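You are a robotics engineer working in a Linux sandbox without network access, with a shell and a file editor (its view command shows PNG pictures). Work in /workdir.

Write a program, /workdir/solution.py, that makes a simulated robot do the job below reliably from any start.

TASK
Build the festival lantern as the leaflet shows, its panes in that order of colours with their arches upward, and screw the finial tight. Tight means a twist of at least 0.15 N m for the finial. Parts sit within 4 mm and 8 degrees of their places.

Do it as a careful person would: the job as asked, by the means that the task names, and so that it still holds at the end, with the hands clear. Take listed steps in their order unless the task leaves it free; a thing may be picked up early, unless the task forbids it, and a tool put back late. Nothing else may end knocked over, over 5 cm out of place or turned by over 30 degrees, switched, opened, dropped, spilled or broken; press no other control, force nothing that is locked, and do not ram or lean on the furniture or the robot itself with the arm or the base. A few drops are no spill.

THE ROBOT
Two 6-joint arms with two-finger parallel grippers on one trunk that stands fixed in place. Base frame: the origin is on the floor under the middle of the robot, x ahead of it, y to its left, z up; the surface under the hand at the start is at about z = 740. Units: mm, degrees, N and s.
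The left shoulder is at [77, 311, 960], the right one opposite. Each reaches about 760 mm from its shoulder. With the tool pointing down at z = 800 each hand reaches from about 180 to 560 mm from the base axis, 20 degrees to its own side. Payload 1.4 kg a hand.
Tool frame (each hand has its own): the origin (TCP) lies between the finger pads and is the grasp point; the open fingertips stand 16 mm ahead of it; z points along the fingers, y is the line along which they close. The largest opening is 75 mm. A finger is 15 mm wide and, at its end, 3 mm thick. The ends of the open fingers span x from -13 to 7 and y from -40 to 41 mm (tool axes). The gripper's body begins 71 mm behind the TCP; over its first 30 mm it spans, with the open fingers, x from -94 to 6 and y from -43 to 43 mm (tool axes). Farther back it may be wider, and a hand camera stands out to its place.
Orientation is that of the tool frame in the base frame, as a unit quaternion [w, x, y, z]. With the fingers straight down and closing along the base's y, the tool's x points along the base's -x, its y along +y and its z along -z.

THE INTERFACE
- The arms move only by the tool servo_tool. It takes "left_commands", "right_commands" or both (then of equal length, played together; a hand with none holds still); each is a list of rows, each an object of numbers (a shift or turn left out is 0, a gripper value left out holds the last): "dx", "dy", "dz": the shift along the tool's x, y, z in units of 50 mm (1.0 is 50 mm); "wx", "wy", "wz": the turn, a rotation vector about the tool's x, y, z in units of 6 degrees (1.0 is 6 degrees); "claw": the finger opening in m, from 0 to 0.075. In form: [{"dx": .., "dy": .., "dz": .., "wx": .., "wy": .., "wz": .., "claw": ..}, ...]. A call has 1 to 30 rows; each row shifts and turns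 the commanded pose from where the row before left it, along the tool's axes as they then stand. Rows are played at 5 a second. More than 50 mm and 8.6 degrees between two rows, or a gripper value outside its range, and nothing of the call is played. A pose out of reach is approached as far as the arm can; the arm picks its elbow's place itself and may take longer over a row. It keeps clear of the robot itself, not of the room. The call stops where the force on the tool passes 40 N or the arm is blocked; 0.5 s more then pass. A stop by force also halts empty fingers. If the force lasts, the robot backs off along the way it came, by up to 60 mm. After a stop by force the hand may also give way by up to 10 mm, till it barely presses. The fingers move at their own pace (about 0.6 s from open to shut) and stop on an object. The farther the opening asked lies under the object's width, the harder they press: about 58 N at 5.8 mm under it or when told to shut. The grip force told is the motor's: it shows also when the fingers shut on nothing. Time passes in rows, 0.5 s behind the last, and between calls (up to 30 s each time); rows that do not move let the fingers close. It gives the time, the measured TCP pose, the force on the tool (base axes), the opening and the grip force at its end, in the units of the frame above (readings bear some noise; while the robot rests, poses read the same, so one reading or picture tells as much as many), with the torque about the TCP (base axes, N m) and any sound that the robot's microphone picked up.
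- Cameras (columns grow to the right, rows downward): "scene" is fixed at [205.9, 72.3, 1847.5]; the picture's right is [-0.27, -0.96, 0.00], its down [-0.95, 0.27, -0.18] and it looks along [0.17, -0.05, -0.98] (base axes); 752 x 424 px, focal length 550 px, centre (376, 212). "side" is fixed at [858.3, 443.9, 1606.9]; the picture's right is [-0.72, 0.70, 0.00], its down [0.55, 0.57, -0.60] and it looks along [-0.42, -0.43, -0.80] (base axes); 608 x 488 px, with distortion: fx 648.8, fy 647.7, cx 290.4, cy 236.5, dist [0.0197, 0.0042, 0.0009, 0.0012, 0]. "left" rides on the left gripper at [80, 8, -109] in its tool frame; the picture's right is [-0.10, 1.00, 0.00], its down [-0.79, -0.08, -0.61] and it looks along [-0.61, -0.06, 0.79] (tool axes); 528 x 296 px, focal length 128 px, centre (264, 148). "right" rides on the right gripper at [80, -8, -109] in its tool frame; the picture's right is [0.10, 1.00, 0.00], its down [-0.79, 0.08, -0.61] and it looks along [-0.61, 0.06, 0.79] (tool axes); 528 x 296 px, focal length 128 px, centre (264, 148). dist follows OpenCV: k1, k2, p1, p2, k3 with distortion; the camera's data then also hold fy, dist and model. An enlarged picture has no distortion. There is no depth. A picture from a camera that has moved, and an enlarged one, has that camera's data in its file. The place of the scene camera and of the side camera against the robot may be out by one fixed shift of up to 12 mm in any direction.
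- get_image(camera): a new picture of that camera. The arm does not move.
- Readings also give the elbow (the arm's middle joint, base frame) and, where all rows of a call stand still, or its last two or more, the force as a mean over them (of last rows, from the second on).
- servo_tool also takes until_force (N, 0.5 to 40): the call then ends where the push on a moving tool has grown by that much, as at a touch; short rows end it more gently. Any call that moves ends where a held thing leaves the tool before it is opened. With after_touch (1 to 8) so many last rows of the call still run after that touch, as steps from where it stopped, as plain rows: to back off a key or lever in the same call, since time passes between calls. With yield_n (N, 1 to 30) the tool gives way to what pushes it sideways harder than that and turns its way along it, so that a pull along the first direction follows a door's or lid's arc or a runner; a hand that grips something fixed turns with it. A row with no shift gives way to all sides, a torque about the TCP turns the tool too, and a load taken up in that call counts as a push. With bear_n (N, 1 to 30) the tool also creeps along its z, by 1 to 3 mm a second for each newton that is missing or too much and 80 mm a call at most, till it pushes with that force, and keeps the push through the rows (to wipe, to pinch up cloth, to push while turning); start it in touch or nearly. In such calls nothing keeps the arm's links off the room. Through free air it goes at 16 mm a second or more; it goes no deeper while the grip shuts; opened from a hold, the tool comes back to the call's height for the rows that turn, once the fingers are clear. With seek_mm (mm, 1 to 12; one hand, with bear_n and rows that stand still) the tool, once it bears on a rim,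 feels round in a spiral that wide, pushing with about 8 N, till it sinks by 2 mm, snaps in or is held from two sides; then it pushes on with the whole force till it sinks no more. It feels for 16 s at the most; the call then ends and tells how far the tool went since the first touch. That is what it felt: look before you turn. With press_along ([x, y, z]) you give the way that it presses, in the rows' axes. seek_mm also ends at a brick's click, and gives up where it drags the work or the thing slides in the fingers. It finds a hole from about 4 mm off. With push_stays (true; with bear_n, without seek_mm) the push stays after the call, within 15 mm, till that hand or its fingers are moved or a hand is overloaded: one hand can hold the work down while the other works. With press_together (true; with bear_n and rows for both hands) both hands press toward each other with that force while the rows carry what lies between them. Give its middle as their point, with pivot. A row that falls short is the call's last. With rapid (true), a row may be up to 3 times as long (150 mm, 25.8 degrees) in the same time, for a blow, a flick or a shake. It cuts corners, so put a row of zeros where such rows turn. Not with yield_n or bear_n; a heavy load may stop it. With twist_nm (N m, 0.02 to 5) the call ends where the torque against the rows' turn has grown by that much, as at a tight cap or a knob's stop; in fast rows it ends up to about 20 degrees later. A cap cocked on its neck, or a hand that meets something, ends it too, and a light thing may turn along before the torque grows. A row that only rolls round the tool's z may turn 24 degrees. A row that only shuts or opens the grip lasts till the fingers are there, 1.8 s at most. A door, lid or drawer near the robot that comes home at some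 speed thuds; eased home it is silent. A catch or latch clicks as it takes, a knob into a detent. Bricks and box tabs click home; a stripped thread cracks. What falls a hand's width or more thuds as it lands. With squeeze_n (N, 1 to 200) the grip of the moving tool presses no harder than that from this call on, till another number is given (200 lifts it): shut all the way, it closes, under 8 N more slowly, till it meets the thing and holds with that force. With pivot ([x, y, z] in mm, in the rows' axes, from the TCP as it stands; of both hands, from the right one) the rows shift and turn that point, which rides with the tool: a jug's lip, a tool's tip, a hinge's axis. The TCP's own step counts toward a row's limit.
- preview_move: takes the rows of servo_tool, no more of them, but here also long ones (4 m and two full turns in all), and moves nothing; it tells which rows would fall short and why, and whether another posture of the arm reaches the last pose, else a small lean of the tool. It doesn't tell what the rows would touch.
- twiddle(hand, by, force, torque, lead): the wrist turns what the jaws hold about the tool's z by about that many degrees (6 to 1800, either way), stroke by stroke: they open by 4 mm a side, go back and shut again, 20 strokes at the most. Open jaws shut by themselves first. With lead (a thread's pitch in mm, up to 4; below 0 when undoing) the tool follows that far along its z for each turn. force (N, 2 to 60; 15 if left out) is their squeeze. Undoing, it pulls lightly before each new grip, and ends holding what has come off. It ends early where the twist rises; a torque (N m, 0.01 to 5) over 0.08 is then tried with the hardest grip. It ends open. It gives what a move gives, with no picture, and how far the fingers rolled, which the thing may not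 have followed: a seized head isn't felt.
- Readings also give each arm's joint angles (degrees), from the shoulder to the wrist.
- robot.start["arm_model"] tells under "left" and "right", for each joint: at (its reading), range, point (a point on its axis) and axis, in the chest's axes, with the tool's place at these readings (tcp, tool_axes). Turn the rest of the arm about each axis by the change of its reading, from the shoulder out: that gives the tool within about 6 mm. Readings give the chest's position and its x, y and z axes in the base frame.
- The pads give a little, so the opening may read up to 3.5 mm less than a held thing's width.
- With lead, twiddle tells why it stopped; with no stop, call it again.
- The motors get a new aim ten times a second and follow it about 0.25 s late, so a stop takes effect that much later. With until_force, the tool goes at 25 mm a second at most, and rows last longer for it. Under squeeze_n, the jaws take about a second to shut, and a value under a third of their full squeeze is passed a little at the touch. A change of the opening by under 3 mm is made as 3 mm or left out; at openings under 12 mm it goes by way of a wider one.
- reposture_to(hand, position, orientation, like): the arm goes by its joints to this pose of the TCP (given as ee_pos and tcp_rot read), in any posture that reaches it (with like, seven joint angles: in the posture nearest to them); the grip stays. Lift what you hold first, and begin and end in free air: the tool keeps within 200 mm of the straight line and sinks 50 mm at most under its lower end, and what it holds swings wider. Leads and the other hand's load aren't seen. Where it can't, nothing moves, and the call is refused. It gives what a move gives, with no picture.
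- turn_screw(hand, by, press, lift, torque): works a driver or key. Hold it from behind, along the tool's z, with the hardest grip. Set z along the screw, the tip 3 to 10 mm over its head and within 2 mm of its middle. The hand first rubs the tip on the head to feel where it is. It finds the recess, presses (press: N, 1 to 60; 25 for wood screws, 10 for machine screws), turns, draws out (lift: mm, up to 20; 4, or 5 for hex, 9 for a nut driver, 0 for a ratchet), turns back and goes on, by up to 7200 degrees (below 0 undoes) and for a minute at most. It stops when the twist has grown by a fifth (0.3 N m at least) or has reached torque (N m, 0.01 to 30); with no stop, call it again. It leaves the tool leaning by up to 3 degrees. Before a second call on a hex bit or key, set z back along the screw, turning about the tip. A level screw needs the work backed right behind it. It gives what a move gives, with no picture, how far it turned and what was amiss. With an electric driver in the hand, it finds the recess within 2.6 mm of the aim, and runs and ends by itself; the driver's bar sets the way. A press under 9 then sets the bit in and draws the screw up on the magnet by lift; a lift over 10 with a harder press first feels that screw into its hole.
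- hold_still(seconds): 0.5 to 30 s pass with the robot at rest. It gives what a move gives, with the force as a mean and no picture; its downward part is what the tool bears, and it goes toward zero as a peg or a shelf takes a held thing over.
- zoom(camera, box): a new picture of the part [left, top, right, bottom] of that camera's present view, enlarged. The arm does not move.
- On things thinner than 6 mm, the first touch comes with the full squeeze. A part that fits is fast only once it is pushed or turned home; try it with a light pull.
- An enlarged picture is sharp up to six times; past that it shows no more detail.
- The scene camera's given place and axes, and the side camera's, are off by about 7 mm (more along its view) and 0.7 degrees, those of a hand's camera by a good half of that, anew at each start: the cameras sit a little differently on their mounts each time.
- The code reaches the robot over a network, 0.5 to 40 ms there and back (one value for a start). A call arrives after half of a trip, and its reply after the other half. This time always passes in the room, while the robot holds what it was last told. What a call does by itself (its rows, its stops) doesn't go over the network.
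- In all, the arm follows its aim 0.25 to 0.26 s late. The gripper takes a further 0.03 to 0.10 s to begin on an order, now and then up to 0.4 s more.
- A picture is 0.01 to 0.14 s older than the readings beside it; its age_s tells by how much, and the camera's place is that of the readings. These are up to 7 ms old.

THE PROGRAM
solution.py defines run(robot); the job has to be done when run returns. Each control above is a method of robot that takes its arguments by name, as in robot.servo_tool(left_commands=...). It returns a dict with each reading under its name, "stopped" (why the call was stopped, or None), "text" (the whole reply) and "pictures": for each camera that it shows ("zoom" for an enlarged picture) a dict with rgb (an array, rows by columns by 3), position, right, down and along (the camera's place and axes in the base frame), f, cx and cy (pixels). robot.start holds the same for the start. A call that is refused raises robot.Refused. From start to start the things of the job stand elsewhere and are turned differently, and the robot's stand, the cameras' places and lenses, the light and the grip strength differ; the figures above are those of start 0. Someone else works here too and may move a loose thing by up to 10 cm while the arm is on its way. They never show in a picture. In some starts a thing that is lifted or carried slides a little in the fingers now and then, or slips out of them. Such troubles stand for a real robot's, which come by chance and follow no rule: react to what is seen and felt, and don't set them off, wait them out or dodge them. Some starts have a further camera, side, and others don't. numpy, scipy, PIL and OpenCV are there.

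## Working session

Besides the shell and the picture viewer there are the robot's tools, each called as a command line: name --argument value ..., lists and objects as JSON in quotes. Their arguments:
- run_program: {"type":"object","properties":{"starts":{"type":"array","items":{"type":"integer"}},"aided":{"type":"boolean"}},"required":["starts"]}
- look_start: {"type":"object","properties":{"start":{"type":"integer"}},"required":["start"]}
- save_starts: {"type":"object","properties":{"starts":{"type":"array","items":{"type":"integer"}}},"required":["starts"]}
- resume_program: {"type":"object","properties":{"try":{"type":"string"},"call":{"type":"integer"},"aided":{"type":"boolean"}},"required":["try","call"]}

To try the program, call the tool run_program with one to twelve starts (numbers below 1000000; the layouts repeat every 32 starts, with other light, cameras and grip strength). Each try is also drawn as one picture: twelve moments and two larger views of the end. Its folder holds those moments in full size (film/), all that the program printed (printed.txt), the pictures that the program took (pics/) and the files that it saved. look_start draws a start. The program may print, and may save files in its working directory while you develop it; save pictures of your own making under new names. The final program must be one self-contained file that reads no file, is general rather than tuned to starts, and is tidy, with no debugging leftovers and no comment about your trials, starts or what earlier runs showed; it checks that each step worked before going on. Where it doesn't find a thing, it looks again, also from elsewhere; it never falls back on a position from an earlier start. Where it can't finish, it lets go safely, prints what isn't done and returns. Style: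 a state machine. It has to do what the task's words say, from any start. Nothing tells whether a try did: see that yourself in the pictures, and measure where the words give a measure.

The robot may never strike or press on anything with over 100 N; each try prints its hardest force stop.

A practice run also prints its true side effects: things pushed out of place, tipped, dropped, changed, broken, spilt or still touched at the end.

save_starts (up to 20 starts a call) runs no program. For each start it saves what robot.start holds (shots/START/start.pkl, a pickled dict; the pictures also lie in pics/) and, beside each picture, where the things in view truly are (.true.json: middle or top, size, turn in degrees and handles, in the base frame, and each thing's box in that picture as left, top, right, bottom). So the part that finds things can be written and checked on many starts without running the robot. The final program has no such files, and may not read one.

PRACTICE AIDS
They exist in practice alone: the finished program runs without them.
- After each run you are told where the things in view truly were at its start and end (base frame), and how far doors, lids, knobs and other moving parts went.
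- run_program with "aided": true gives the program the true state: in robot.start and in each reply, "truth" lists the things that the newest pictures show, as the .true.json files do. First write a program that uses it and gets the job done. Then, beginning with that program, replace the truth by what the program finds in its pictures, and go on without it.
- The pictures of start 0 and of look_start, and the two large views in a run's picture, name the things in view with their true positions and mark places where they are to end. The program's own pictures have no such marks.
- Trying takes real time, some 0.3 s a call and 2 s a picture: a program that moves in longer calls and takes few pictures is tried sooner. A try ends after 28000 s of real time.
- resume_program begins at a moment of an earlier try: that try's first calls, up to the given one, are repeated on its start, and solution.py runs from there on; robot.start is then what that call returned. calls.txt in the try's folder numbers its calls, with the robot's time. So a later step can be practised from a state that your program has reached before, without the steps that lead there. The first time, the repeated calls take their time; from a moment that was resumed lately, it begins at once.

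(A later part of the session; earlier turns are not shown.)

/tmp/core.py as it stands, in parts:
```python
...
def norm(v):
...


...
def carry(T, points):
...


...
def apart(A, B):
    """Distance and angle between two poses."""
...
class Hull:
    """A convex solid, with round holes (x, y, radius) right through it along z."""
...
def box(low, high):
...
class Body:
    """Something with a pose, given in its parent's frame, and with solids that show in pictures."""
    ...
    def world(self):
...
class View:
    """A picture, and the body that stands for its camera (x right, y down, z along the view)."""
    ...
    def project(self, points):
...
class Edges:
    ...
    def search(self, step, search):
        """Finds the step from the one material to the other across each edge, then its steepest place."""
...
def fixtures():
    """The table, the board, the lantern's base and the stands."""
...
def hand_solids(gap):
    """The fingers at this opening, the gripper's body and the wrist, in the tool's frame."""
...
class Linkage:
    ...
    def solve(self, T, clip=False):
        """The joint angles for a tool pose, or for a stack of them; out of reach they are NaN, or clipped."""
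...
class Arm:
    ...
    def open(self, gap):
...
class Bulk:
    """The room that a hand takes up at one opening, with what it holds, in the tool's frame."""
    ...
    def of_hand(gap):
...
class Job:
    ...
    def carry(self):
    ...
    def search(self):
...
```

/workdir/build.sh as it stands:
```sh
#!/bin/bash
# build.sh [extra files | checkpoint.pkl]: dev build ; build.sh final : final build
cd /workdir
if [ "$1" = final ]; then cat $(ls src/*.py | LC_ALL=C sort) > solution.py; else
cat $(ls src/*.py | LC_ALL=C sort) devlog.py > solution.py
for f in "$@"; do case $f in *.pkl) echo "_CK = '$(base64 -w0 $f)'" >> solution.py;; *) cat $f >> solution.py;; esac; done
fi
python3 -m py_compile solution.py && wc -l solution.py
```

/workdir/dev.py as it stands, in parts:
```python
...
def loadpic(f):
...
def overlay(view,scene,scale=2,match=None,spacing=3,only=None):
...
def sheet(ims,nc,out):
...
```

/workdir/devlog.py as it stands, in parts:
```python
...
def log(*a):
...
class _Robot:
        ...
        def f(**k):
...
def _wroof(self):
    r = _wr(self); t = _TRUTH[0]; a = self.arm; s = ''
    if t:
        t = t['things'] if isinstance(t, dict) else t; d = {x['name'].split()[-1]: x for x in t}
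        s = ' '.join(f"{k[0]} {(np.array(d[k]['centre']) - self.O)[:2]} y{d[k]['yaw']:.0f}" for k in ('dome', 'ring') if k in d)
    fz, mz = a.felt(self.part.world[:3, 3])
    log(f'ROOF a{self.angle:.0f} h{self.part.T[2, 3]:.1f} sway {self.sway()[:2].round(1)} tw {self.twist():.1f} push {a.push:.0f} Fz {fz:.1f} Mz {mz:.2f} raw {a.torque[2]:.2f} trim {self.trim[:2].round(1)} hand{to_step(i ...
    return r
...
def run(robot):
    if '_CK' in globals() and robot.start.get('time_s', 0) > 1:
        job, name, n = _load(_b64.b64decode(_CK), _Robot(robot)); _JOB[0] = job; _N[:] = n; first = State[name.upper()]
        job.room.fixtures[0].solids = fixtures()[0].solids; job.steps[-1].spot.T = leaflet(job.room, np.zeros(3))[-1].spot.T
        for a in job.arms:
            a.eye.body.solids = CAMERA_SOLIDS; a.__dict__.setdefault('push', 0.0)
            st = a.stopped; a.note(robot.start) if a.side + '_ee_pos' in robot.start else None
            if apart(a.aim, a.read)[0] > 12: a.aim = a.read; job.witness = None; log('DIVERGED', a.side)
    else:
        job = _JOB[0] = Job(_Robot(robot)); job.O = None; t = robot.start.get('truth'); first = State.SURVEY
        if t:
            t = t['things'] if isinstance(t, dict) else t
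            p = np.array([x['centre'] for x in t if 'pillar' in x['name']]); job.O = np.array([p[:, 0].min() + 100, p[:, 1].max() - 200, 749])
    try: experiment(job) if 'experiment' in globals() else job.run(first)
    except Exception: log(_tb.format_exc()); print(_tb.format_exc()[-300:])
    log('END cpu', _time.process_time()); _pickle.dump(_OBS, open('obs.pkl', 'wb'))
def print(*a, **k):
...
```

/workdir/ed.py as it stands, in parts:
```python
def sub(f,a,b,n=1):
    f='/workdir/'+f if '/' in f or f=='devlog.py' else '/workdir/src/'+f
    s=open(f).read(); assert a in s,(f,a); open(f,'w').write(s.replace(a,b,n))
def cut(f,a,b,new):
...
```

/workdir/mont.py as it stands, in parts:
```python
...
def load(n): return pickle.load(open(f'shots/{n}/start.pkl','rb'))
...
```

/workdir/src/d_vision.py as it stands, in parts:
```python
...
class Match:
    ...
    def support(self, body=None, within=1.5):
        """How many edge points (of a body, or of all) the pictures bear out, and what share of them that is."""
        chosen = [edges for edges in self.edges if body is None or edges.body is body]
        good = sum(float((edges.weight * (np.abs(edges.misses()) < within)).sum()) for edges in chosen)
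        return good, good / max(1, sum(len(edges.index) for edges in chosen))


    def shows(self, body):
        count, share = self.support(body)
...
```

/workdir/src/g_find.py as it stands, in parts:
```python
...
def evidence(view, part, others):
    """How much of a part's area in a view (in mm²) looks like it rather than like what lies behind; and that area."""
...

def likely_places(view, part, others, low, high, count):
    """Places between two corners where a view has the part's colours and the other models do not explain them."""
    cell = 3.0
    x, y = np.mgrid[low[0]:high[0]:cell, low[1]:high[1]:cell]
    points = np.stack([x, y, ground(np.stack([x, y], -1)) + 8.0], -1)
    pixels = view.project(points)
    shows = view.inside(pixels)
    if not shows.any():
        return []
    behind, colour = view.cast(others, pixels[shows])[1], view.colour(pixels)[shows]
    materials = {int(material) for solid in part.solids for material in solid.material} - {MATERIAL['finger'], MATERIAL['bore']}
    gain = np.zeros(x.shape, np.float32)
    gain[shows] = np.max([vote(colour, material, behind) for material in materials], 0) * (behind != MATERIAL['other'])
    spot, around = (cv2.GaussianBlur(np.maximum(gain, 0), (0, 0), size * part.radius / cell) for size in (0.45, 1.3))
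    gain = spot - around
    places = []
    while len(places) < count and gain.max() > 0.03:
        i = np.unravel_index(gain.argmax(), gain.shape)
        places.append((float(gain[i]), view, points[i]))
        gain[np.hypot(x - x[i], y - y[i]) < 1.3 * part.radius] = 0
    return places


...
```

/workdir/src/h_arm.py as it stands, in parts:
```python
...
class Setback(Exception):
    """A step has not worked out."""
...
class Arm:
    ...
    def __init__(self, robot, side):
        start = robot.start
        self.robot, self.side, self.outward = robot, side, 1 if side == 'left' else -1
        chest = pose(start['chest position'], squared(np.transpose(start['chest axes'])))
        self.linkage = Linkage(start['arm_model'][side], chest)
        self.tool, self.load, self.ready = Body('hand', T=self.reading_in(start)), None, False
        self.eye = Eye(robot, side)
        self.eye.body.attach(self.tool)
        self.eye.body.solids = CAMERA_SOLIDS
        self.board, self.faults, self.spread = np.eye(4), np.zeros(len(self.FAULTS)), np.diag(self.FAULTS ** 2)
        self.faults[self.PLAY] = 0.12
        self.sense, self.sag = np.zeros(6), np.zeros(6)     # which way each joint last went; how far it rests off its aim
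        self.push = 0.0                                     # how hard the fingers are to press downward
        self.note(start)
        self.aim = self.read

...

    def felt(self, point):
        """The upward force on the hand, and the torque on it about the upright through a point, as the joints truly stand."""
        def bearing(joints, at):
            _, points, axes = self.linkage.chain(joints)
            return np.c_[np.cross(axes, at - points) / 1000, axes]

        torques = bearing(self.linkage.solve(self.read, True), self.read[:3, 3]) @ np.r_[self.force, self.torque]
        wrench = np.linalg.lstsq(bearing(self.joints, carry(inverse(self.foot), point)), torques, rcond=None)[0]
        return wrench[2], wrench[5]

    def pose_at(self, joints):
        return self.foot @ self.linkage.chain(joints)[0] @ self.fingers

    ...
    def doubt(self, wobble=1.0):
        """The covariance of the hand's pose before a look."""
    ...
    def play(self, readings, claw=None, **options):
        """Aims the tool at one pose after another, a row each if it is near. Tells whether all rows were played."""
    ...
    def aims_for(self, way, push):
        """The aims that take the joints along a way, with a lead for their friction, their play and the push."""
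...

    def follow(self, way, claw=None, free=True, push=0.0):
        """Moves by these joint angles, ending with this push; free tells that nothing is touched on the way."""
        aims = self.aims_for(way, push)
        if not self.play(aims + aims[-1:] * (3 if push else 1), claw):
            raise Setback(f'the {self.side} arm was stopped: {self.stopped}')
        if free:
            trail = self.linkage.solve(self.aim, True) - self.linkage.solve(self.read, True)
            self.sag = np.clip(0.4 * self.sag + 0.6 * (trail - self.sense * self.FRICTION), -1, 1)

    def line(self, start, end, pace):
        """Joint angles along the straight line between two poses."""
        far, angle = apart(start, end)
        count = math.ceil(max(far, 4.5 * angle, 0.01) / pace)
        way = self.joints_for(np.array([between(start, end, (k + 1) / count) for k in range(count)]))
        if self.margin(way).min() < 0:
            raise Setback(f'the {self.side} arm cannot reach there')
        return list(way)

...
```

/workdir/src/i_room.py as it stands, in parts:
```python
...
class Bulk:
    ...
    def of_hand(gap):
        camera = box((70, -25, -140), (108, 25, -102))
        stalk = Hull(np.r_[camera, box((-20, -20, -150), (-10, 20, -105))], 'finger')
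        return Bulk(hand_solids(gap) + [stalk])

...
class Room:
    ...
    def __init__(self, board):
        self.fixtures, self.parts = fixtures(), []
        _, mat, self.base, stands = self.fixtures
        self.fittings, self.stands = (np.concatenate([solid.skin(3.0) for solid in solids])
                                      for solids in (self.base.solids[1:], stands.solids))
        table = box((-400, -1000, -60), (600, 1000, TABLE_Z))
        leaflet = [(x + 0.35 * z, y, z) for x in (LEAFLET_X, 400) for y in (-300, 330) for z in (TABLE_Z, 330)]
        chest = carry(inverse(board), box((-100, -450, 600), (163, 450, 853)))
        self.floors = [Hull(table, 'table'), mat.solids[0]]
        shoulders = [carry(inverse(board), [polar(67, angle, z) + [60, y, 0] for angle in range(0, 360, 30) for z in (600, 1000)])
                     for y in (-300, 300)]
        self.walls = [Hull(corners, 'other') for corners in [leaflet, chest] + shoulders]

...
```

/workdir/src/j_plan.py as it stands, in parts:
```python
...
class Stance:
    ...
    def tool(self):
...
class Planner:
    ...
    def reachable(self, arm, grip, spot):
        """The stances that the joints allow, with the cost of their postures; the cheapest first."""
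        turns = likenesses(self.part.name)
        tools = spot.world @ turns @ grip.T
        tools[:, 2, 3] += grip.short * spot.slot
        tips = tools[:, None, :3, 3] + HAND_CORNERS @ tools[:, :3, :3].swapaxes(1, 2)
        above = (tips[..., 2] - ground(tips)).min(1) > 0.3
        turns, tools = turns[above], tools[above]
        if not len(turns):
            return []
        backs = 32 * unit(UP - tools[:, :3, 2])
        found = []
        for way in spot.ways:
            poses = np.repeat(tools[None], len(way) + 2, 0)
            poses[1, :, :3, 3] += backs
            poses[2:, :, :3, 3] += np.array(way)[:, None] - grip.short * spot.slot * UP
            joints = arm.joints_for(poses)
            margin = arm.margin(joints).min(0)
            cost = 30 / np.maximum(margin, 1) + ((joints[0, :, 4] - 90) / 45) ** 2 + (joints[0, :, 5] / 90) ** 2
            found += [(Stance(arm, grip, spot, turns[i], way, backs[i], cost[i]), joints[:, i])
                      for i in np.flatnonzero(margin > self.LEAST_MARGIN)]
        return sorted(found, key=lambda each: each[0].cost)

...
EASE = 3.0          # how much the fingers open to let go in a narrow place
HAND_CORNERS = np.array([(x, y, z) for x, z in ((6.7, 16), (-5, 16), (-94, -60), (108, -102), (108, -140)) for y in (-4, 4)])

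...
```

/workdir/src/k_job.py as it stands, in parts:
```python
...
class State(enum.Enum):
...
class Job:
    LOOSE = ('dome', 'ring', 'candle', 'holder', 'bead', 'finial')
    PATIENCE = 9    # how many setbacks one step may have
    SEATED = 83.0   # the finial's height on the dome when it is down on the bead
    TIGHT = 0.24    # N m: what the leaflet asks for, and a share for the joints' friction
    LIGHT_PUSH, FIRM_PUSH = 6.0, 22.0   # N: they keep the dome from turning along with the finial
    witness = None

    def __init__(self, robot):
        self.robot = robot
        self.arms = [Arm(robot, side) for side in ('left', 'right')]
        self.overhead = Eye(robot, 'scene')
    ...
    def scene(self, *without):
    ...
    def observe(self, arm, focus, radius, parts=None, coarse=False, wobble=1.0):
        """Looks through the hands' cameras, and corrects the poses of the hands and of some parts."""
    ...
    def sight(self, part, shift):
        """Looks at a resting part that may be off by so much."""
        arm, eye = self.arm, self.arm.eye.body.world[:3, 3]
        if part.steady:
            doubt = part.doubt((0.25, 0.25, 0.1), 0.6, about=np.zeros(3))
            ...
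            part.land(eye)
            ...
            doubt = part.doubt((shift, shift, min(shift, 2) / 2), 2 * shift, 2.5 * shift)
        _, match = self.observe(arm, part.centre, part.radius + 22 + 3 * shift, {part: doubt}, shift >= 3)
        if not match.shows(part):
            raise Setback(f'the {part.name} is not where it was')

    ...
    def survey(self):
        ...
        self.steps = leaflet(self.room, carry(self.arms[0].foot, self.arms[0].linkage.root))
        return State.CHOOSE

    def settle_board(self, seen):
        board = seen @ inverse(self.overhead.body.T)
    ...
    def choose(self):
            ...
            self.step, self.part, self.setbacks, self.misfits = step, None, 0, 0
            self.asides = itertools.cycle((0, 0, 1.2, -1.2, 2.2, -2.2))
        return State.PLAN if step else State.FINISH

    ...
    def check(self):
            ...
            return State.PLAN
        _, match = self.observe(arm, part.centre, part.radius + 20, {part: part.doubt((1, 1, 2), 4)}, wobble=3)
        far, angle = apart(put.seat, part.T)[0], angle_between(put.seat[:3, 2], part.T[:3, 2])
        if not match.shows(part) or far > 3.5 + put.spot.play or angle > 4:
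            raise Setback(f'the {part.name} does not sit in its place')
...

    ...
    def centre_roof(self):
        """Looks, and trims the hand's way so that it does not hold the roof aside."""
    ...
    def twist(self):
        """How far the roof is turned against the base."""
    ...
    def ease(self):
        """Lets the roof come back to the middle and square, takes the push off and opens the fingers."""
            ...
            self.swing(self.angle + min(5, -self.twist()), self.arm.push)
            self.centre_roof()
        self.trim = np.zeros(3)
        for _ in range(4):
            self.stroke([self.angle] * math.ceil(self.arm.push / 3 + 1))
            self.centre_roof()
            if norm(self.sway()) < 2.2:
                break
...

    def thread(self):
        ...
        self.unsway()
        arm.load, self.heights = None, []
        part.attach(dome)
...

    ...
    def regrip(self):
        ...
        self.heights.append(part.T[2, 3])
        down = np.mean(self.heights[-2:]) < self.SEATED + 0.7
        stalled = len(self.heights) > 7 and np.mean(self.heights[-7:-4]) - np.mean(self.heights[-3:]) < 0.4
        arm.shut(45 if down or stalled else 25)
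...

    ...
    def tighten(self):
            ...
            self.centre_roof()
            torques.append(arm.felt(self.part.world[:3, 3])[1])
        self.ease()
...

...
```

View /workdir/runs/033_start1/film.png

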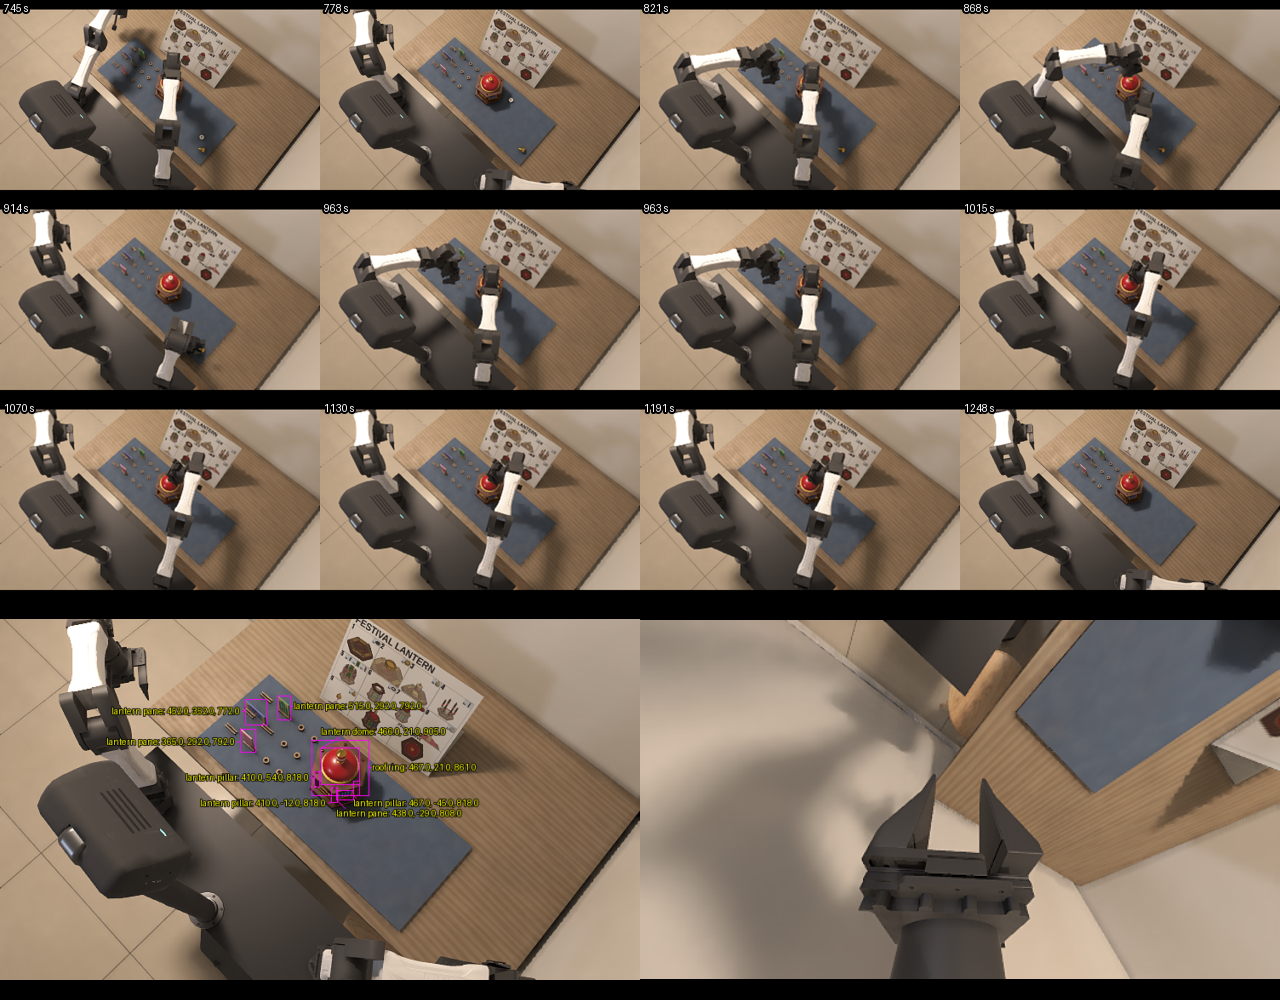

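```bash
cd /workdir && awk '/^\[(107[5-9]|108[0-9]|1090)/' runs/033_start1/log.txt | cut -c1-230 | head -40; echo; awk '/^\[ (97[2-9]|98[0-9]|99[0-6])/' runs/033_start1/log.txt | grep -v -E "ring|dome" | cut -c1-230 | head -40
```

```text
[1075  893.5]  obs298 l tcp [ -9.48  12.56 229.21] d [ 0.06 -0.11 -0.   -0.   -0.02 -0.02] sup 405/0.66 0.6s
[1075  893.5]       bead [  2.1    2.44 179.97] ax[-0.67  0.42] | est-true [-0.02  0.48  1.11] tilt 0 moved [ 0.38 -0.03 -0.    0.    0.01 -0.  ] sup 22/0.53
[1075  893.5] STATE choose bead
[1075  893.5] STATE plan finial
[1075  893.5]    take r at [-126. -376.   13.] tilt41 w25.5 c3.2 q[ 24.  30. 151.  -3. 130. -94.] | put r at [  1.   2. 201.] tilt45 w25.5 c6.4 q[39. 20. 93. 22. 90. -1.]
[1075  893.5] STATE fetch finial
[1077  904.2]    play l n31 claw None  tcp [-271.63  480.48  247.36] err [ 1.17 -0.15 -1.63] 0.12 F [ 0.9  0.3 -0.1] M [ 0.02 -0.02 -0.02] gap 41.6
[1078  908.5]    play r n18 claw 41.5  tcp [-140.26 -349.71   92.55] err [-1.06  0.63  0.95] 0.26 F [-0.5 -0.5  0.6] M [ 0.01 -0.01 -0.01] gap 41.2
[1080  908.5]  obs299 r tcp [-140.01 -349.65   92.25] d [-0.15 -0.25  0.26  0.02  0.02  0.2 ] sup 219/0.94 0.4s
[1080  908.5]       finial [-122.96 -375.54   12.75] ax[-24.96  51.46] | est-true [-0.37 -0.27  0.8 ] tilt 90 moved [-0.35 -3.17 -0.79  0.87  1.02  0.02] sup 73/0.95
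[1082  908.5]  obs300 r tcp [-140.1  -349.72   92.12] d [-0.07  0.11  0.12  0.02 -0.    0.04] sup 228/0.93 0.3s
[1082  908.5]       finial [-123.06 -375.52   12.49] ax[-25.07  51.4 ] | est-true [-0.49 -0.27  0.57] tilt 90 moved [ 0.03  0.07  0.08 -0.12 -0.08  0.05] sup 81/0.94
[1083  910.9]    play r n5 claw None  tcp [-136.29 -349.18   52.2 ] err [-0.69  0.2   1.33] 0.31 F [-0.2  0.1  0.5] M [0.   0.01 0.  ] gap 41.2
[1085  910.9]  obs301 r tcp [-136.53 -349.23   52.23] d [-0.03  0.24 -0.06 -0.   -0.03  0.  ] sup 212/0.95 0.3s
[1085  910.9]       finial [-123.05 -375.8    12.76] ax[-25.88  51.05] | est-true [-0.73 -0.66  0.58] tilt 90 moved [-0.27  0.11 -0.24 -0.88  0.87  0.  ] sup 77/0.87
[1086  912.9]    play r n6 claw None  tcp [-131.46 -358.95   24.1 ] err [-0.73  1.18  3.13] 0.40 F [-8.1  3.4 27.6] M [2.88 0.89 0.76] gap 40.8
[1088  912.9]  obs302 r tcp [-131.39 -357.78   25.27] d [ 0.06 -0.58 -1.55  0.15  0.1  -0.01] sup 192/0.86 0.2s
[1088  912.9]       finial [-123.   -375.82   12.59] ax[-26.09  50.95] | est-true [-0.74 -0.71  0.38] tilt 90 moved [-0.04 -0.04 -0.01 -0.24  0.13  0.  ] sup 68/0.69
[1089  914.1]    STOPPED stopped in row 2 (right hand): the force on the tool passed its limit at 43 N (the readings are from after the stop); the commanded pose is now the measured one
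[1089  914.1]    play r n2 claw None  tcp [-131.41 -357.88   25.12] err [-0.19  2.63  6.2 ] 0.87 F [-6.1  3.7 21.4] M [2.51 0.78 0.58] gap 40.8
[1089  914.1] SETBACK fetch the right arm was stopped: stopped in row 2 (right hand): the force on the tool passed its limit at 43 N (the readings are from after the stop); the commanded pose is now the measured one
[1089  914.1] PRINT Setback: the right arm was stopped: stopped in row 2 (right hand): the force on the tool passed its limit at 43 N (the readings are from after the stop); the commanded pose is now the measured one
[1089  914.1] STATE recover finial
[1089  914.1] STATE recover finial
[1089  914.1] STATE search finial

[ 972  811.5]  obs271 r tcp [ -8.23  -2.43 237.96] d [ 0.02  0.83 -0.11 -0.2   0.01 -0.09] sup 256/0.79 0.5s
[ 972  811.5]       bead [ -1.63   3.23 220.63] ax[0.03 0.25] | est-true [0.33 0.26 0.78] tilt 1 moved [-0.    0.   -0.2   0.01 -0.01  0.  ] sup 1/0.44
[ 972  811.5] STATE fit bead
[ 973  815.1]    play r n6 claw None  tcp [ -5.83  -7.18 220.83] err [ 0.1  -0.97 -0.07] 0.31 F [-1.8  0.1 -1. ] M [-0.03  0.   -0.01] gap 24.0
[ 976  815.1]  obs272 r tcp [ -5.12  -8.04 220.87] d [-0.02 -1.12 -0.05  0.12 -0.01  0.02] sup 375/0.78 0.6s
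[ 976  815.1]       bead [  1.47  -2.39 202.98] ax[0.37 0.43] | est-true [ 0.47 -0.34 -0.87] tilt 1 moved [-0.01 -0.02 -0.56 -0.25  0.29 -0.  ] sup 3/0.39
[ 977  816.8]    play r n3 claw None  tcp [ -6.43  -6.93 221.49] err [ 0.04 -0.82 -2.6 ] 0.48 F [-0.5 -0.4 -1.3] M [-0.02 -0.01  0.02] gap 24.0
[ 980  816.8]  obs273 r tcp [ -6.34  -7.58 221.48] d [ 0.26 -0.55 -0.24  0.02  0.02  0.13] sup 373/0.79 0.6s
[ 980  816.8]       bead [  0.48  -1.84 204.15] ax[-0.18 -0.01] | est-true [-0.59 -0.85  0.3 ] tilt 0 moved [ 0.01 -0.    0.45 -0.02  0.02 -0.  ] sup 1/0.19
[ 981  818.6]    play r n3 claw None  tcp [ -7.09  -6.95 214.7 ] err [-0.68 -1.19 -0.51] 0.31 F [1.4 0.3 0.8] M [-0.06  0.03  0.03] gap 24.0
[ 984  818.6]  obs274 r tcp [ -7.15  -6.65 215.43] d [-0.62  0.27 -0.41 -0.03 -0.07  0.07] sup 391/0.75 0.6s
[ 984  818.6]       bead [ -0.42  -0.95 199.81] ax[0.48 0.47] | est-true [-0.4  -0.89  1.96] tilt 0 moved [-0.06 -0.05  1.72 -0.49  0.58  0.  ] sup 6/0.62
[ 985  821.1]    play r n7 claw None  tcp [ -5.92  -5.02 196.4 ] err [0.37 0.7  1.11] 0.46 F [ 0.2 -0.3  2.1] M [-0.01  0.04  0.04] gap 24.0
[ 988  821.1]  obs275 r tcp [ -5.98  -5.35 196.49] d [ 0.12 -0.21 -0.25  0.11  0.04 -0.07] sup 428/0.66 0.7s
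[ 988  821.1]       bead [  0.66   0.23 180.94] ax[1.44 1.35] | est-true [-0.21 -0.6   2.09] tilt 1 moved [-0.21 -0.2  -0.02 -1.17  1.41 -0.  ] sup 21/0.64
[ 988  821.1] STATE release bead
[ 989  823.1]    play r n3 claw 41.2  tcp [ -6.22  -5.68 195.96] err [0.17 0.4  0.51] 0.21 F [-0.6 -0.8  0. ] M [0.01 0.01 0.01] gap 40.8
[ 990  824.6]    play r n5 claw None  tcp [-15.02 -12.27 225.89] err [ 0.79  0.5  -2.11] 0.33 F [-0.3  0.3  1. ] M [ 0.02  0.   -0.03] gap 40.8
[ 990  824.6] STATE check bead
[ 993  824.6]  obs276 r tcp [-15.06 -11.71 225.06] d [ 0.35  0.46  0.82 -0.01  0.07 -0.07] sup 384/0.68 0.7s
[ 993  824.6]       bead [  0.59  -0.42 179.8 ] ax[-2.1  -1.26] | est-true [-0.72 -0.57  0.94] tilt 0 moved [-0.17 -0.07  0.18  0.89 -1.55 -0.02] sup 13/0.42
[ 993  824.6] SETBACK check the bead does not sit in its place
[ 993  824.6] PRINT Setback: the bead does not sit in its place
[ 993  824.6] STATE recover bead
[ 993  824.6] STATE recover bead
[ 993  824.6] STATE search bead
[ 996  824.6]  obs277 r tcp [-15.01 -11.77 225.12] d [-0.04 -0.08 -0.04 -0.03 -0.02 -0.05] sup 389/0.69 0.6s
[ 996  824.6] STATE plan bead
[ 996  824.6]    take l at [  3.  -2. 181.] tilt44 w25.2 c11.5 q[ 39.  21.  95.  24. 108.  23.] | put l at [  1.  -1. 180.] tilt30 w25.2 c11.1 q[ 33.  31.  75.  45.  81. -15.]
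[ 996  824.6] STATE fetch bead
```

```bash
cd /workdir && cat > /tmp/a.py <<'E'
from dev import *
O=pickle.load(open('runs/033_start1/obs.pkl','rb'))
o=[o for o in O if o['n']==302][0]; T=o['tool']; print(T.round(2))
b=Bulk.of_hand(41)
for h in b.hulls:
    P=carry(T,h.corners); i=P[:,2].argmin(); print(h.corners[i],P[i]-[*T[:2,3],0])
print(o['call'])
E
python3 -c "import sys; sys.path.insert(0,'.'); exec(open('/tmp/a.py').read())" | head -20; ls runs/033_start1/pics | head -5; ls runs/033_start1/pics | wc -l; ls runs/004_start0/pics | head -40 | tr '\n' ' '
```

```text
[[   0.33   -0.89    0.31 -131.39]
 [  -0.65   -0.45   -0.61 -357.78]
 [   0.68    0.     -0.73   25.27]
 [   0.      0.      0.      1.  ]]
[-94. -45. -60.] [ -9.47 118.15   4.96]
[ -80.  -36. -101.] [-25.38 129.93  44.54]
[-5.  20.5 16. ] [-15.06 -15.75  10.23]
[-62.   20.5 -44.5] [-52.52  58.25  15.65]
[-94.   20.5 -60. ] [-67.91  88.55   5.18]
[ -5.  -23.2  16. ] [23.93  4.   10.08]
[-62.  -41.7 -44.5] [ 2.97 86.36 15.44]
[-94.  -47.5 -60. ] [ -7.24 119.28   4.96]
[ -20.  -20. -105.] [-20.92  86.03  88.41]
1088
1000_zoom.json
1000_zoom.png
1002_right.json
1002_right.png
1003_zoom.json
574
000_left.json 000_left.png 000_right.json 000_right.png 000_scene.json 000_scene.png 000_side.json 000_side.png 003_zoom.json 003_zoom.png 007_zoom.json 007_zoom.png 008_zoom.json 008_zoom.png 009_zoom.json 009_zoom.png 013_zoom.json 013_zoom.png 014_zoom.json 014_zoom.png 015_zoom.json 015_zoom.png 017_zoom.json 017_zoom.png 018_zoom.json 018_zoom.png 022_right.json 022_right.png 023_zoom.json 023_zoom.png 025_right.json 025_right.png 026_zoom.json 026_zoom.png 028_right.json 028_right.png 029_zoom.json 029_zoom.png 032_right.json 032_right.png 
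```

View /workdir/runs/033_start1/o302.jpg

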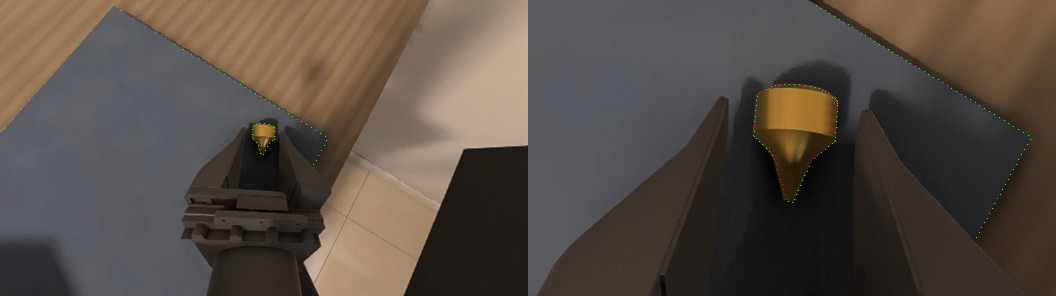

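```bash
cd /workdir && cat > /tmp/a.py <<'E'
from dev import *
O={o['n']:o for o in pickle.load(open('runs/033_start1/obs.pkl','rb'))}
ims=[]
ns=[n for n in O if n+1 in O and O[n]['side']!=O[n+1]['side'] and n-1 in O and O[n-1]['side']==O[n]['side'] and O[n]['tool'][2,3]>100 and O[n+1]['tool'][2,3]>150]
print(ns)
for n in ns[:4]:
    w,k=O[n],O[n+1]; f=[f for f in glob.glob(f'runs/033_start1/pics/*_{w["side"]}.png') if abs(int(os.path.basename(f).split('_')[0])-(w['call']-1))<=1]
    print(n,w['call'],f)
    v=View(loadpic(f[0]),Body('c',T=w['tool']@w['mount']),w['bal']); hand=Body('h',hand_solids(round(k['gap'])),k['tool'])
    im=overlay(v,[hand],7,spacing=.7); c=((v.project(carry(k['tool'],[-30,0,-50]))+.5)*7).astype(int)
    ims.append(im[max(0,c[1]-280):c[1]+280,max(0,c[0]-320):c[0]+320])
sheet(ims,2,'/tmp/h.png')
E
python3 -c "import sys; sys.path.insert(0,'.'); exec(open('/tmp/a.py').read())" | head -20
```

```text
[270, 277, 282, 284, 315]
270 969 []Traceback (most recent call last):
  File "<string>", line 1, in <module>
    import sys; sys.path.insert(0,'.'); exec(open('/tmp/a.py').read())
                                        ~~~~^^^^^^^^^^^^^^^^^^^^^^^^^^
  File "<string>", line 9, in <module>
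IndexError: list index out of range
```

View /tmp/h.png

```text
The path /tmp/h.png does not exist. Please provide a valid path.
```

```bash
cd /workdir && ls runs/033_start1/pics | grep png | sort -n | awk -F_ '$1>955 && $1<980' | tr '\n' ' '; grep -E "obs(269|270|271) " runs/033_start1/log.txt | cut -c1-80;  ls runs/033_start1/pics | grep png | sort -n | head -3
```

```text
964_zoom.png 966_right.png 967_zoom.png 968_right.png 969_zoom.png 971_right.png 972_zoom.png 974_right.png 975_zoom.png 977_right.png 978_zoom.png [ 967  811.5]  obs269 l tcp [-130.41  133.14  214.6 ] d [-0.18 -0.24  0.72  0.12
[ 969  811.5]  obs270 l tcp [-130.42  133.11  214.53] d [ 0.03 -0.02  0.06  0.01
[ 972  811.5]  obs271 r tcp [ -8.23  -2.43 237.96] d [ 0.02  0.83 -0.11 -0.2   0
964_zoom.png
966_right.png
967_zoom.png
```

```bash
cd /workdir && cat >> dev.py <<'E'
def wide_of(run,o):
    "the wide picture that belongs to an observation record"
    best=None
    for f in glob.glob(f'/workdir/runs/{run}/pics/*_{o["side"]}.json'):
        d=norm(np.array(json.load(open(f))['position'])-carry(o['read'],[80,8 if o['side']=='left' else -8,-109]))
        if best is None or d<best[0]: best=(d,f[:-5]+'.png')
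    return View(loadpic(best[1]),Body('c',T=o['tool']@o['mount']),o['bal'])
E
cat > /tmp/a.py <<'E'
from dev import *
O={o['n']:o for o in pickle.load(open('runs/033_start1/obs.pkl','rb'))}
ims=[]
for n in (270,284,315):
    w,k=O[n],O[n+1]
    v=wide_of('033_start1',w); hand=Body('h',hand_solids(round(k['gap'])),k['tool'])
    im=overlay(v,[hand],7,spacing=.9); c=((v.project(carry(k['tool'],[-30,0,-50]))+.5)*7).astype(int)
    ims.append(im[max(0,c[1]-280):c[1]+280,max(0,c[0]-260):c[0]+260])
sheet(ims,3,'/tmp/h.png')
E
python3 -c "import sys; sys.path.insert(0,'.'); exec(open('/tmp/a.py').read())" | head -20
```

```text
(no output)
```

View /tmp/h.png

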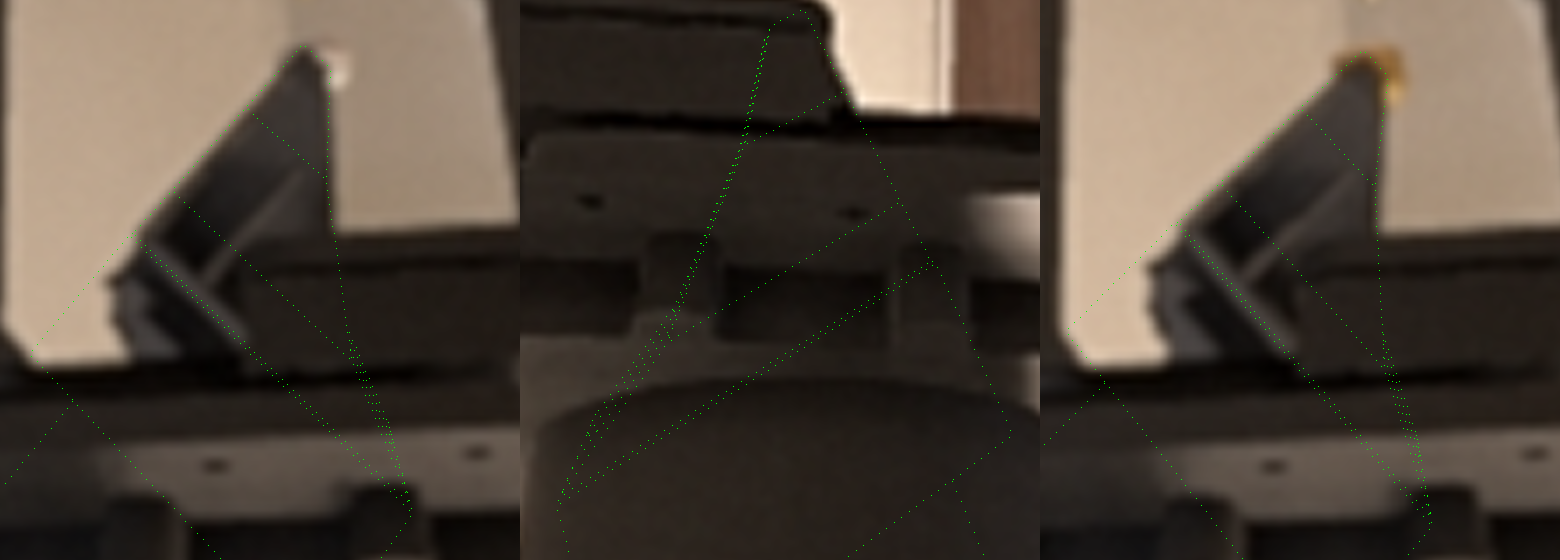

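```bash
cd /workdir && python3 - <<'E' | head -20
import re,glob,numpy as np
for d in sorted(glob.glob('runs/01[89]_*'))+['runs/027_start1','runs/033_start1']:
    F=[]
    try: L=open(d+'/log.txt').read().split('\n')
    except: continue
    for l in L:
        m=re.search(r'play (\w) n(\d+).* F \[(.*?)\] M',l)
        if m and int(m[2])>=6 and 'squeeze' not in l: F.append(np.linalg.norm(np.array(m[3].split(),float)))
    if F: print(d,len(F),np.percentile(F,[50,90,99,100]).round(1))
E
grep -n "def vote" -A8 src/b2_colours.py; grep -n "DISTINCT" -B1 -A6 src/b2_colours.py | head -40
```

```text
runs/018_start0 38 [1.  1.6 2.2 2.3]
runs/018_start1 22 [1.1 1.7 2.5 2.6]
runs/018_start6 41 [1.  1.6 2.2 2.6]
runs/018_start7 36 [0.8 1.3 1.6 1.6]
runs/018_start9 34 [1.  1.4 2.  2.1]
runs/019_start1 67 [0.9 2.1 2.8 2.8]
runs/019_start6 72 [1.1 2.  3.2 3.2]
runs/019_start9 21 [0.9 1.3 1.6 1.6]
runs/027_start1 36 [1.1 2.1 2.8 2.9]
runs/033_start1 65 [ 2.1 21.5 26.5 29. ]
80:def vote(colour, material, other):
81-    """From 1, where a colour speaks for a material, to -1, where it speaks for the other."""
82-    return np.tanh((likelihood(colour, material) - likelihood(colour, other)) / 2)
83-
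84-
85-def distinct_pairs():
86-    """Which two materials differ enough for the edge between them to show."""
87-    numbers = np.arange(len(COLOURS))
88-    typical = LOOK_MEAN[:, :, None] + 1.5 * np.r_[np.eye(3), -np.eye(3)] @ LOOK_SPREAD.swapaxes(-1, -2)
93-
94:DISTINCT = distinct_pairs()
95-LIKE_THE_ROOM = [MATERIAL['table'], MATERIAL['bead']]   # the table ends anywhere, and the leaflet is white
96:DISTINCT[LIKE_THE_ROOM, MATERIAL['other']] = DISTINCT[MATERIAL['other'], LIKE_THE_ROOM] = False
```

```bash
cd /workdir && python3 - <<'E'
from ed import *
f='src/h_arm.py'
cut(f,"    def felt(self, point):","    def pose_at(",'''    def twist_about(self, point):
        """The torque on the hand about the upright through a point."""
        return self.torque[2] + np.cross(self.tool.T[:3, 3] - point, self.force)[2] / 1000

''')
cut(f,"    def follow(self","    def line(",'''    def follow(self, way, claw=None, free=True, push=0.0):
        """Moves by these joint angles, ending with this push; free tells that nothing is touched on the way."""
        start, aims = self.aim, self.aims_for(way, push)
        self.play(aims + aims[-1:] * (3 if push else 1), claw)
        trouble = self.stopped
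        if norm(self.force) > (12 + 2 * self.rub if free else push + 25) or 'force' in (trouble or ''):
            trouble = trouble or 'it has touched something'
            reached = int(np.argmin([apart(aim, self.read)[0] for aim in aims]))
            self.play(([start] + aims)[reached::-1][:5] + [([start] + aims)[max(reached - 4, 0)]])
        if trouble:
            raise Setback(f'the {self.side} arm was stopped: {trouble}')
        if free:
            trail = self.linkage.solve(self.aim, True) - self.linkage.solve(self.read, True)
            self.sag = np.clip(0.4 * self.sag + 0.6 * (trail - self.sense * self.FRICTION), -1, 1)
            self.rub += 0.2 * (norm(self.force) - self.rub)

''')
sub(f,"""        self.push = 0.0                                     # how hard the fingers are to press downward
""","""        self.push, self.rub = 0.0, 4.0      # how hard the fingers are to press downward; the force that friction feigns
""")
f='src/i_room.py'
sub(f,"        return Bulk(hand_solids(gap) + [stalk])","        heel = Hull(box((-98, -27 - gap / 2, -70), (-66, 27 + gap / 2, -50)), 'finger')\n        return Bulk(hand_solids(gap) + [stalk, heel])")
sub(f,"        self.fixtures, self.parts = fixtures(), []\n","        self.fixtures, self.parts = fixtures(), []\n        self.mishaps = []   # poses of a hand in which something has gone wrong\n")
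f='src/j_plan.py'
sub(f,"(-94, -60), (108, -102)","(-98, -50), (108, -102)")
sub(f,"""            found += [(Stance""","""            for T in self.room.mishaps:
                cost += 7 * ((np.abs(tools[:, :3, 3] - T[:3, 3]).max(1) < 45) & ((tools[:, :3, :3] * T[:3, :3]).sum((1, 2)) > 2.93))
            found += [(Stance""")
f='src/k_job.py'
sub(f,"""            self.asides = itertools.cycle((0, 0, 1.2, -1.2, 2.2, -2.2))
""","""            self.asides, self.room.mishaps = itertools.cycle((0, 0, 1.2, -1.2, 2.2, -2.2)), []
""")
sub(f,"""            return State.CHOOSE
        if part.name == 'finial' and""","""            return State.CHOOSE
        self.room.mishaps.append(arm.tool.T)
        if part.name == 'finial' and""")
sub(f,"""            torques.append(arm.felt(self.part.world[:3, 3])[1])""","""            torques.append(arm.twist_about(self.part.world[:3, 3]) * (self.twist() < -1.5))""")
sub(f,"""        down = np.mean(self.heights[-2:]) < self.SEATED + 0.7
""","""        down = self.dragged and np.mean(self.heights[-2:]) < self.SEATED + 1.5
""")
sub(f,"arm.load, self.heights = None, []","arm.load, self.heights, self.dragged = None, [], False")
sub(f,"""        self.centre_roof()
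        self.ease()
        return State.REGRIP

    def tighten""","""        self.centre_roof()
        self.dragged = self.twist() < -2
        self.ease()
        return State.REGRIP

    def tighten""")
sub(f,"SEATED = 83.0 ","SEATED = 82.5 ")
sub(f,"        if not match.shows(part) or far > 3.5","        if not borne_out(part, match, views[1:], self.scene(part)) or far > 3.5")
sub(f,"        _, match = self.observe(arm, part.centre, part.radius + 20, {part: part.doubt((1, 1, 2), 4)}, wobble=3)","        views, match = self.observe(arm, part.centre, part.radius + 20, {part: part.doubt((1, 1, 2), 4)}, wobble=3)")
sub(f,"""        _, match = self.observe(arm, part.centre, part.radius + 22 + 3 * shift, {part: doubt}, shift >= 3)
        if not match.shows(part):""","""        views, match = self.observe(arm, part.centre, part.radius + 22 + 3 * shift, {part: doubt}, shift >= 3)
        if not borne_out(part, match, views[1:], self.scene(part)):""")
sub('src/g_find.py',"def likely_places(",'''def borne_out(part, match, views, others):
    """Whether the pictures show a part where a match has put it: by its edges, or by fewer of them and its colours."""
    if match.shows(part):
        return True
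    good, area = np.sum([evidence(view, part, others) for view in views], 0)
    return match.support(part)[1] > 0.2 and good > 0.6 * max(area, 50.0)


def likely_places(''')
sub('src/d_vision.py',"for edges in chosen))\n\n\n    def shows","for edges in chosen))\n\n    def shows")
f='devlog.py'
sub(f,"    fz, mz = a.felt(self.part.world[:3, 3])\n","    fz, mz = a.force[2], a.twist_about(self.part.world[:3, 3])\n")
sub(f,"a.__dict__.setdefault('push', 0.0)","a.__dict__.setdefault('push', 0.0); a.__dict__.setdefault('rub', 2.0)")
sub(f,"        job.room.fixtures[0].solids =","        job.room.__dict__.setdefault('mishaps', []); job.__dict__.setdefault('dragged', False)\n        job.room.fixtures[0].solids =")
E
grep -n "" runs/033_start1/calls.txt | sed -n '1,3p;396,400p' | cut -c1-150; tail -2 runs/033_start1/calls.txt | cut -c1-150; ls runs/033_start1/*.pkl
```

```text
1:1 0.0 s get_image
2:2 3.2 s servo_tool
3:3 8.6 s servo_tool
396:396 335.6 s get_image
397:397 335.6 s zoom
398:398 337.9 s servo_tool
399:399 337.9 s get_image
400:400 337.9 s zoom
1370 1246.1 s servo_tool
1371 1248.2 s servo_tool
runs/033_start1/ck0913_choose.pkl
runs/033_start1/ck0913_fetch.pkl
runs/033_start1/ck0933_recover.pkl
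runs/033_start1/ck0941_fetch.pkl
runs/033_start1/ck0972_fit.pkl
runs/033_start1/ck0993_recover.pkl
runs/033_start1/ck0996_fetch.pkl
runs/033_start1/ck1023_fit.pkl
runs/033_start1/ck1075_choose.pkl
runs/033_start1/ck1075_fetch.pkl
runs/033_start1/ck1089_recover.pkl
runs/033_start1/ck1091_fetch.pkl
runs/033_start1/ck1103_recover.pkl
runs/033_start1/ck1105_fetch.pkl
runs/033_start1/ck1130_fit.pkl
runs/033_start1/ck1162_thread.pkl
runs/033_start1/ck1170_reach.pkl
runs/033_start1/ck1310_tighten.pkl
runs/033_start1/ck1369_choose.pkl
runs/033_start1/obs.pkl
```

```bash
cd /workdir && ./build.sh && FIRST=16 LAST=17 timeout 500 python3 t_plan.py 32 34 35 38 39 41 2>&1 | cut -c1-200 | head -40
```

```text
2239 solution.py
== (465, -30)
bead [0. 0.] 13.7 w25.2 g[-0.  0.  9.] | r t27 c2.2 m20 clr1.3,25.0 | r t30 c11.1 m33 clr25.0,3.9 rows 24 look [-187.  259.] 2s
finial [0. 0.] 9.1 w25.5 g[-0.  0.  9.] | r t13 c0.7 m48 clr8.1,25.0 | r t80 c5.2 m37 clr25.0,8.1 rows 26 look [-187.  259.] 3s
== (465, -80)
bead [0. 0.] 14.0 w25.2 g[-0.  0.  9.] | l t53 c1.6 m53 clr1.2,17.2 | l t50 c11.2 m40 clr25.0,3.7 rows 18 look [-232. -220.] 4s
finial [0. 0.] 13.8 w25.5 g[-0.  0.  9.] | r t2 c5.2 m19 clr0.3,11.3 | r t85 c5.0 m28 clr25.0,8.8 rows 30 look [-169.  272.] 2s
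== (565, 70)
bead [0. 0.] 13.5 w25.2 g[-0.  0.  9.] | l t53 c1.0 m30 clr1.0,25.0 | l t50 c11.3 m41 clr25.0,3.7 rows 21 look [-200. -249.] 1s
finial [0. 0.] NONE [ 173.05 -325.09    5.64] [-0.98 -0.07 -0.16]
== (515, 20)
bead [0. 0.] 19.5 w25.2 g[-0.  0.  9.] | l t25 c6.1 m13 clr1.1,10.0 | l t30 c13.0 m19 clr25.0,3.9 rows 21 look [-205. -246.] 1s
finial [0. 0.] 9.2 w25.5 g[-0.  0.  9.] | r t22 c1.1 m55 clr0.4,25.0 | r t80 c5.0 m45 clr25.0,8.1 rows 28 look [-220.  233.] 3s
== (515, -80)
bead [0. 0.] 13.5 w25.2 g[-0.  0.  9.] | l t53 c0.6 m49 clr0.5,25.0 | l t50 c11.6 m31 clr25.0,3.7 rows 17 look [-242. -209.] 2s
finial [-147. -111.] 53.4 w25.5 g[-0.  0.  9.] | r t43 c19.1 m32 clr0.4,2.0 | r t46 c3.3 m26 clr2.0,25.0 rows 26 look [-184.  262.] 5s REST
finial [0. 0.] 11.0 w25.5 g[-0.  0.  9.] | r t20 c1.8 m55 clr1.2,17.3 | r t90 c5.2 m19 clr25.0,9.1 rows 27 look [-184.  262.] 8s
== (415, -30)
bead [0. 0.] 16.7 w25.2 g[0. 0. 9.] | r t46 c1.5 m59 clr3.2,17.2 | r t50 c13.9 m27 clr25.0,3.7 rows 36 look [ 96. 419.] 1s
finial [ -16. -200.] 33.4 w25.5 g[0. 0. 9.] | r t15 c0.8 m40 clr4.3,25.0 | r t18 c1.1 m57 clr3.7,25.0 rows 19 look [-170.  271.] 10s REST
finial [0. 0.] 11.4 w25.5 g[-0.  0.  9.] | r t22 c2.8 m23 clr0.3,23.6 | r t80 c5.4 m28 clr25.0,8.1 rows 24 look [-170.  271.] 13s
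```

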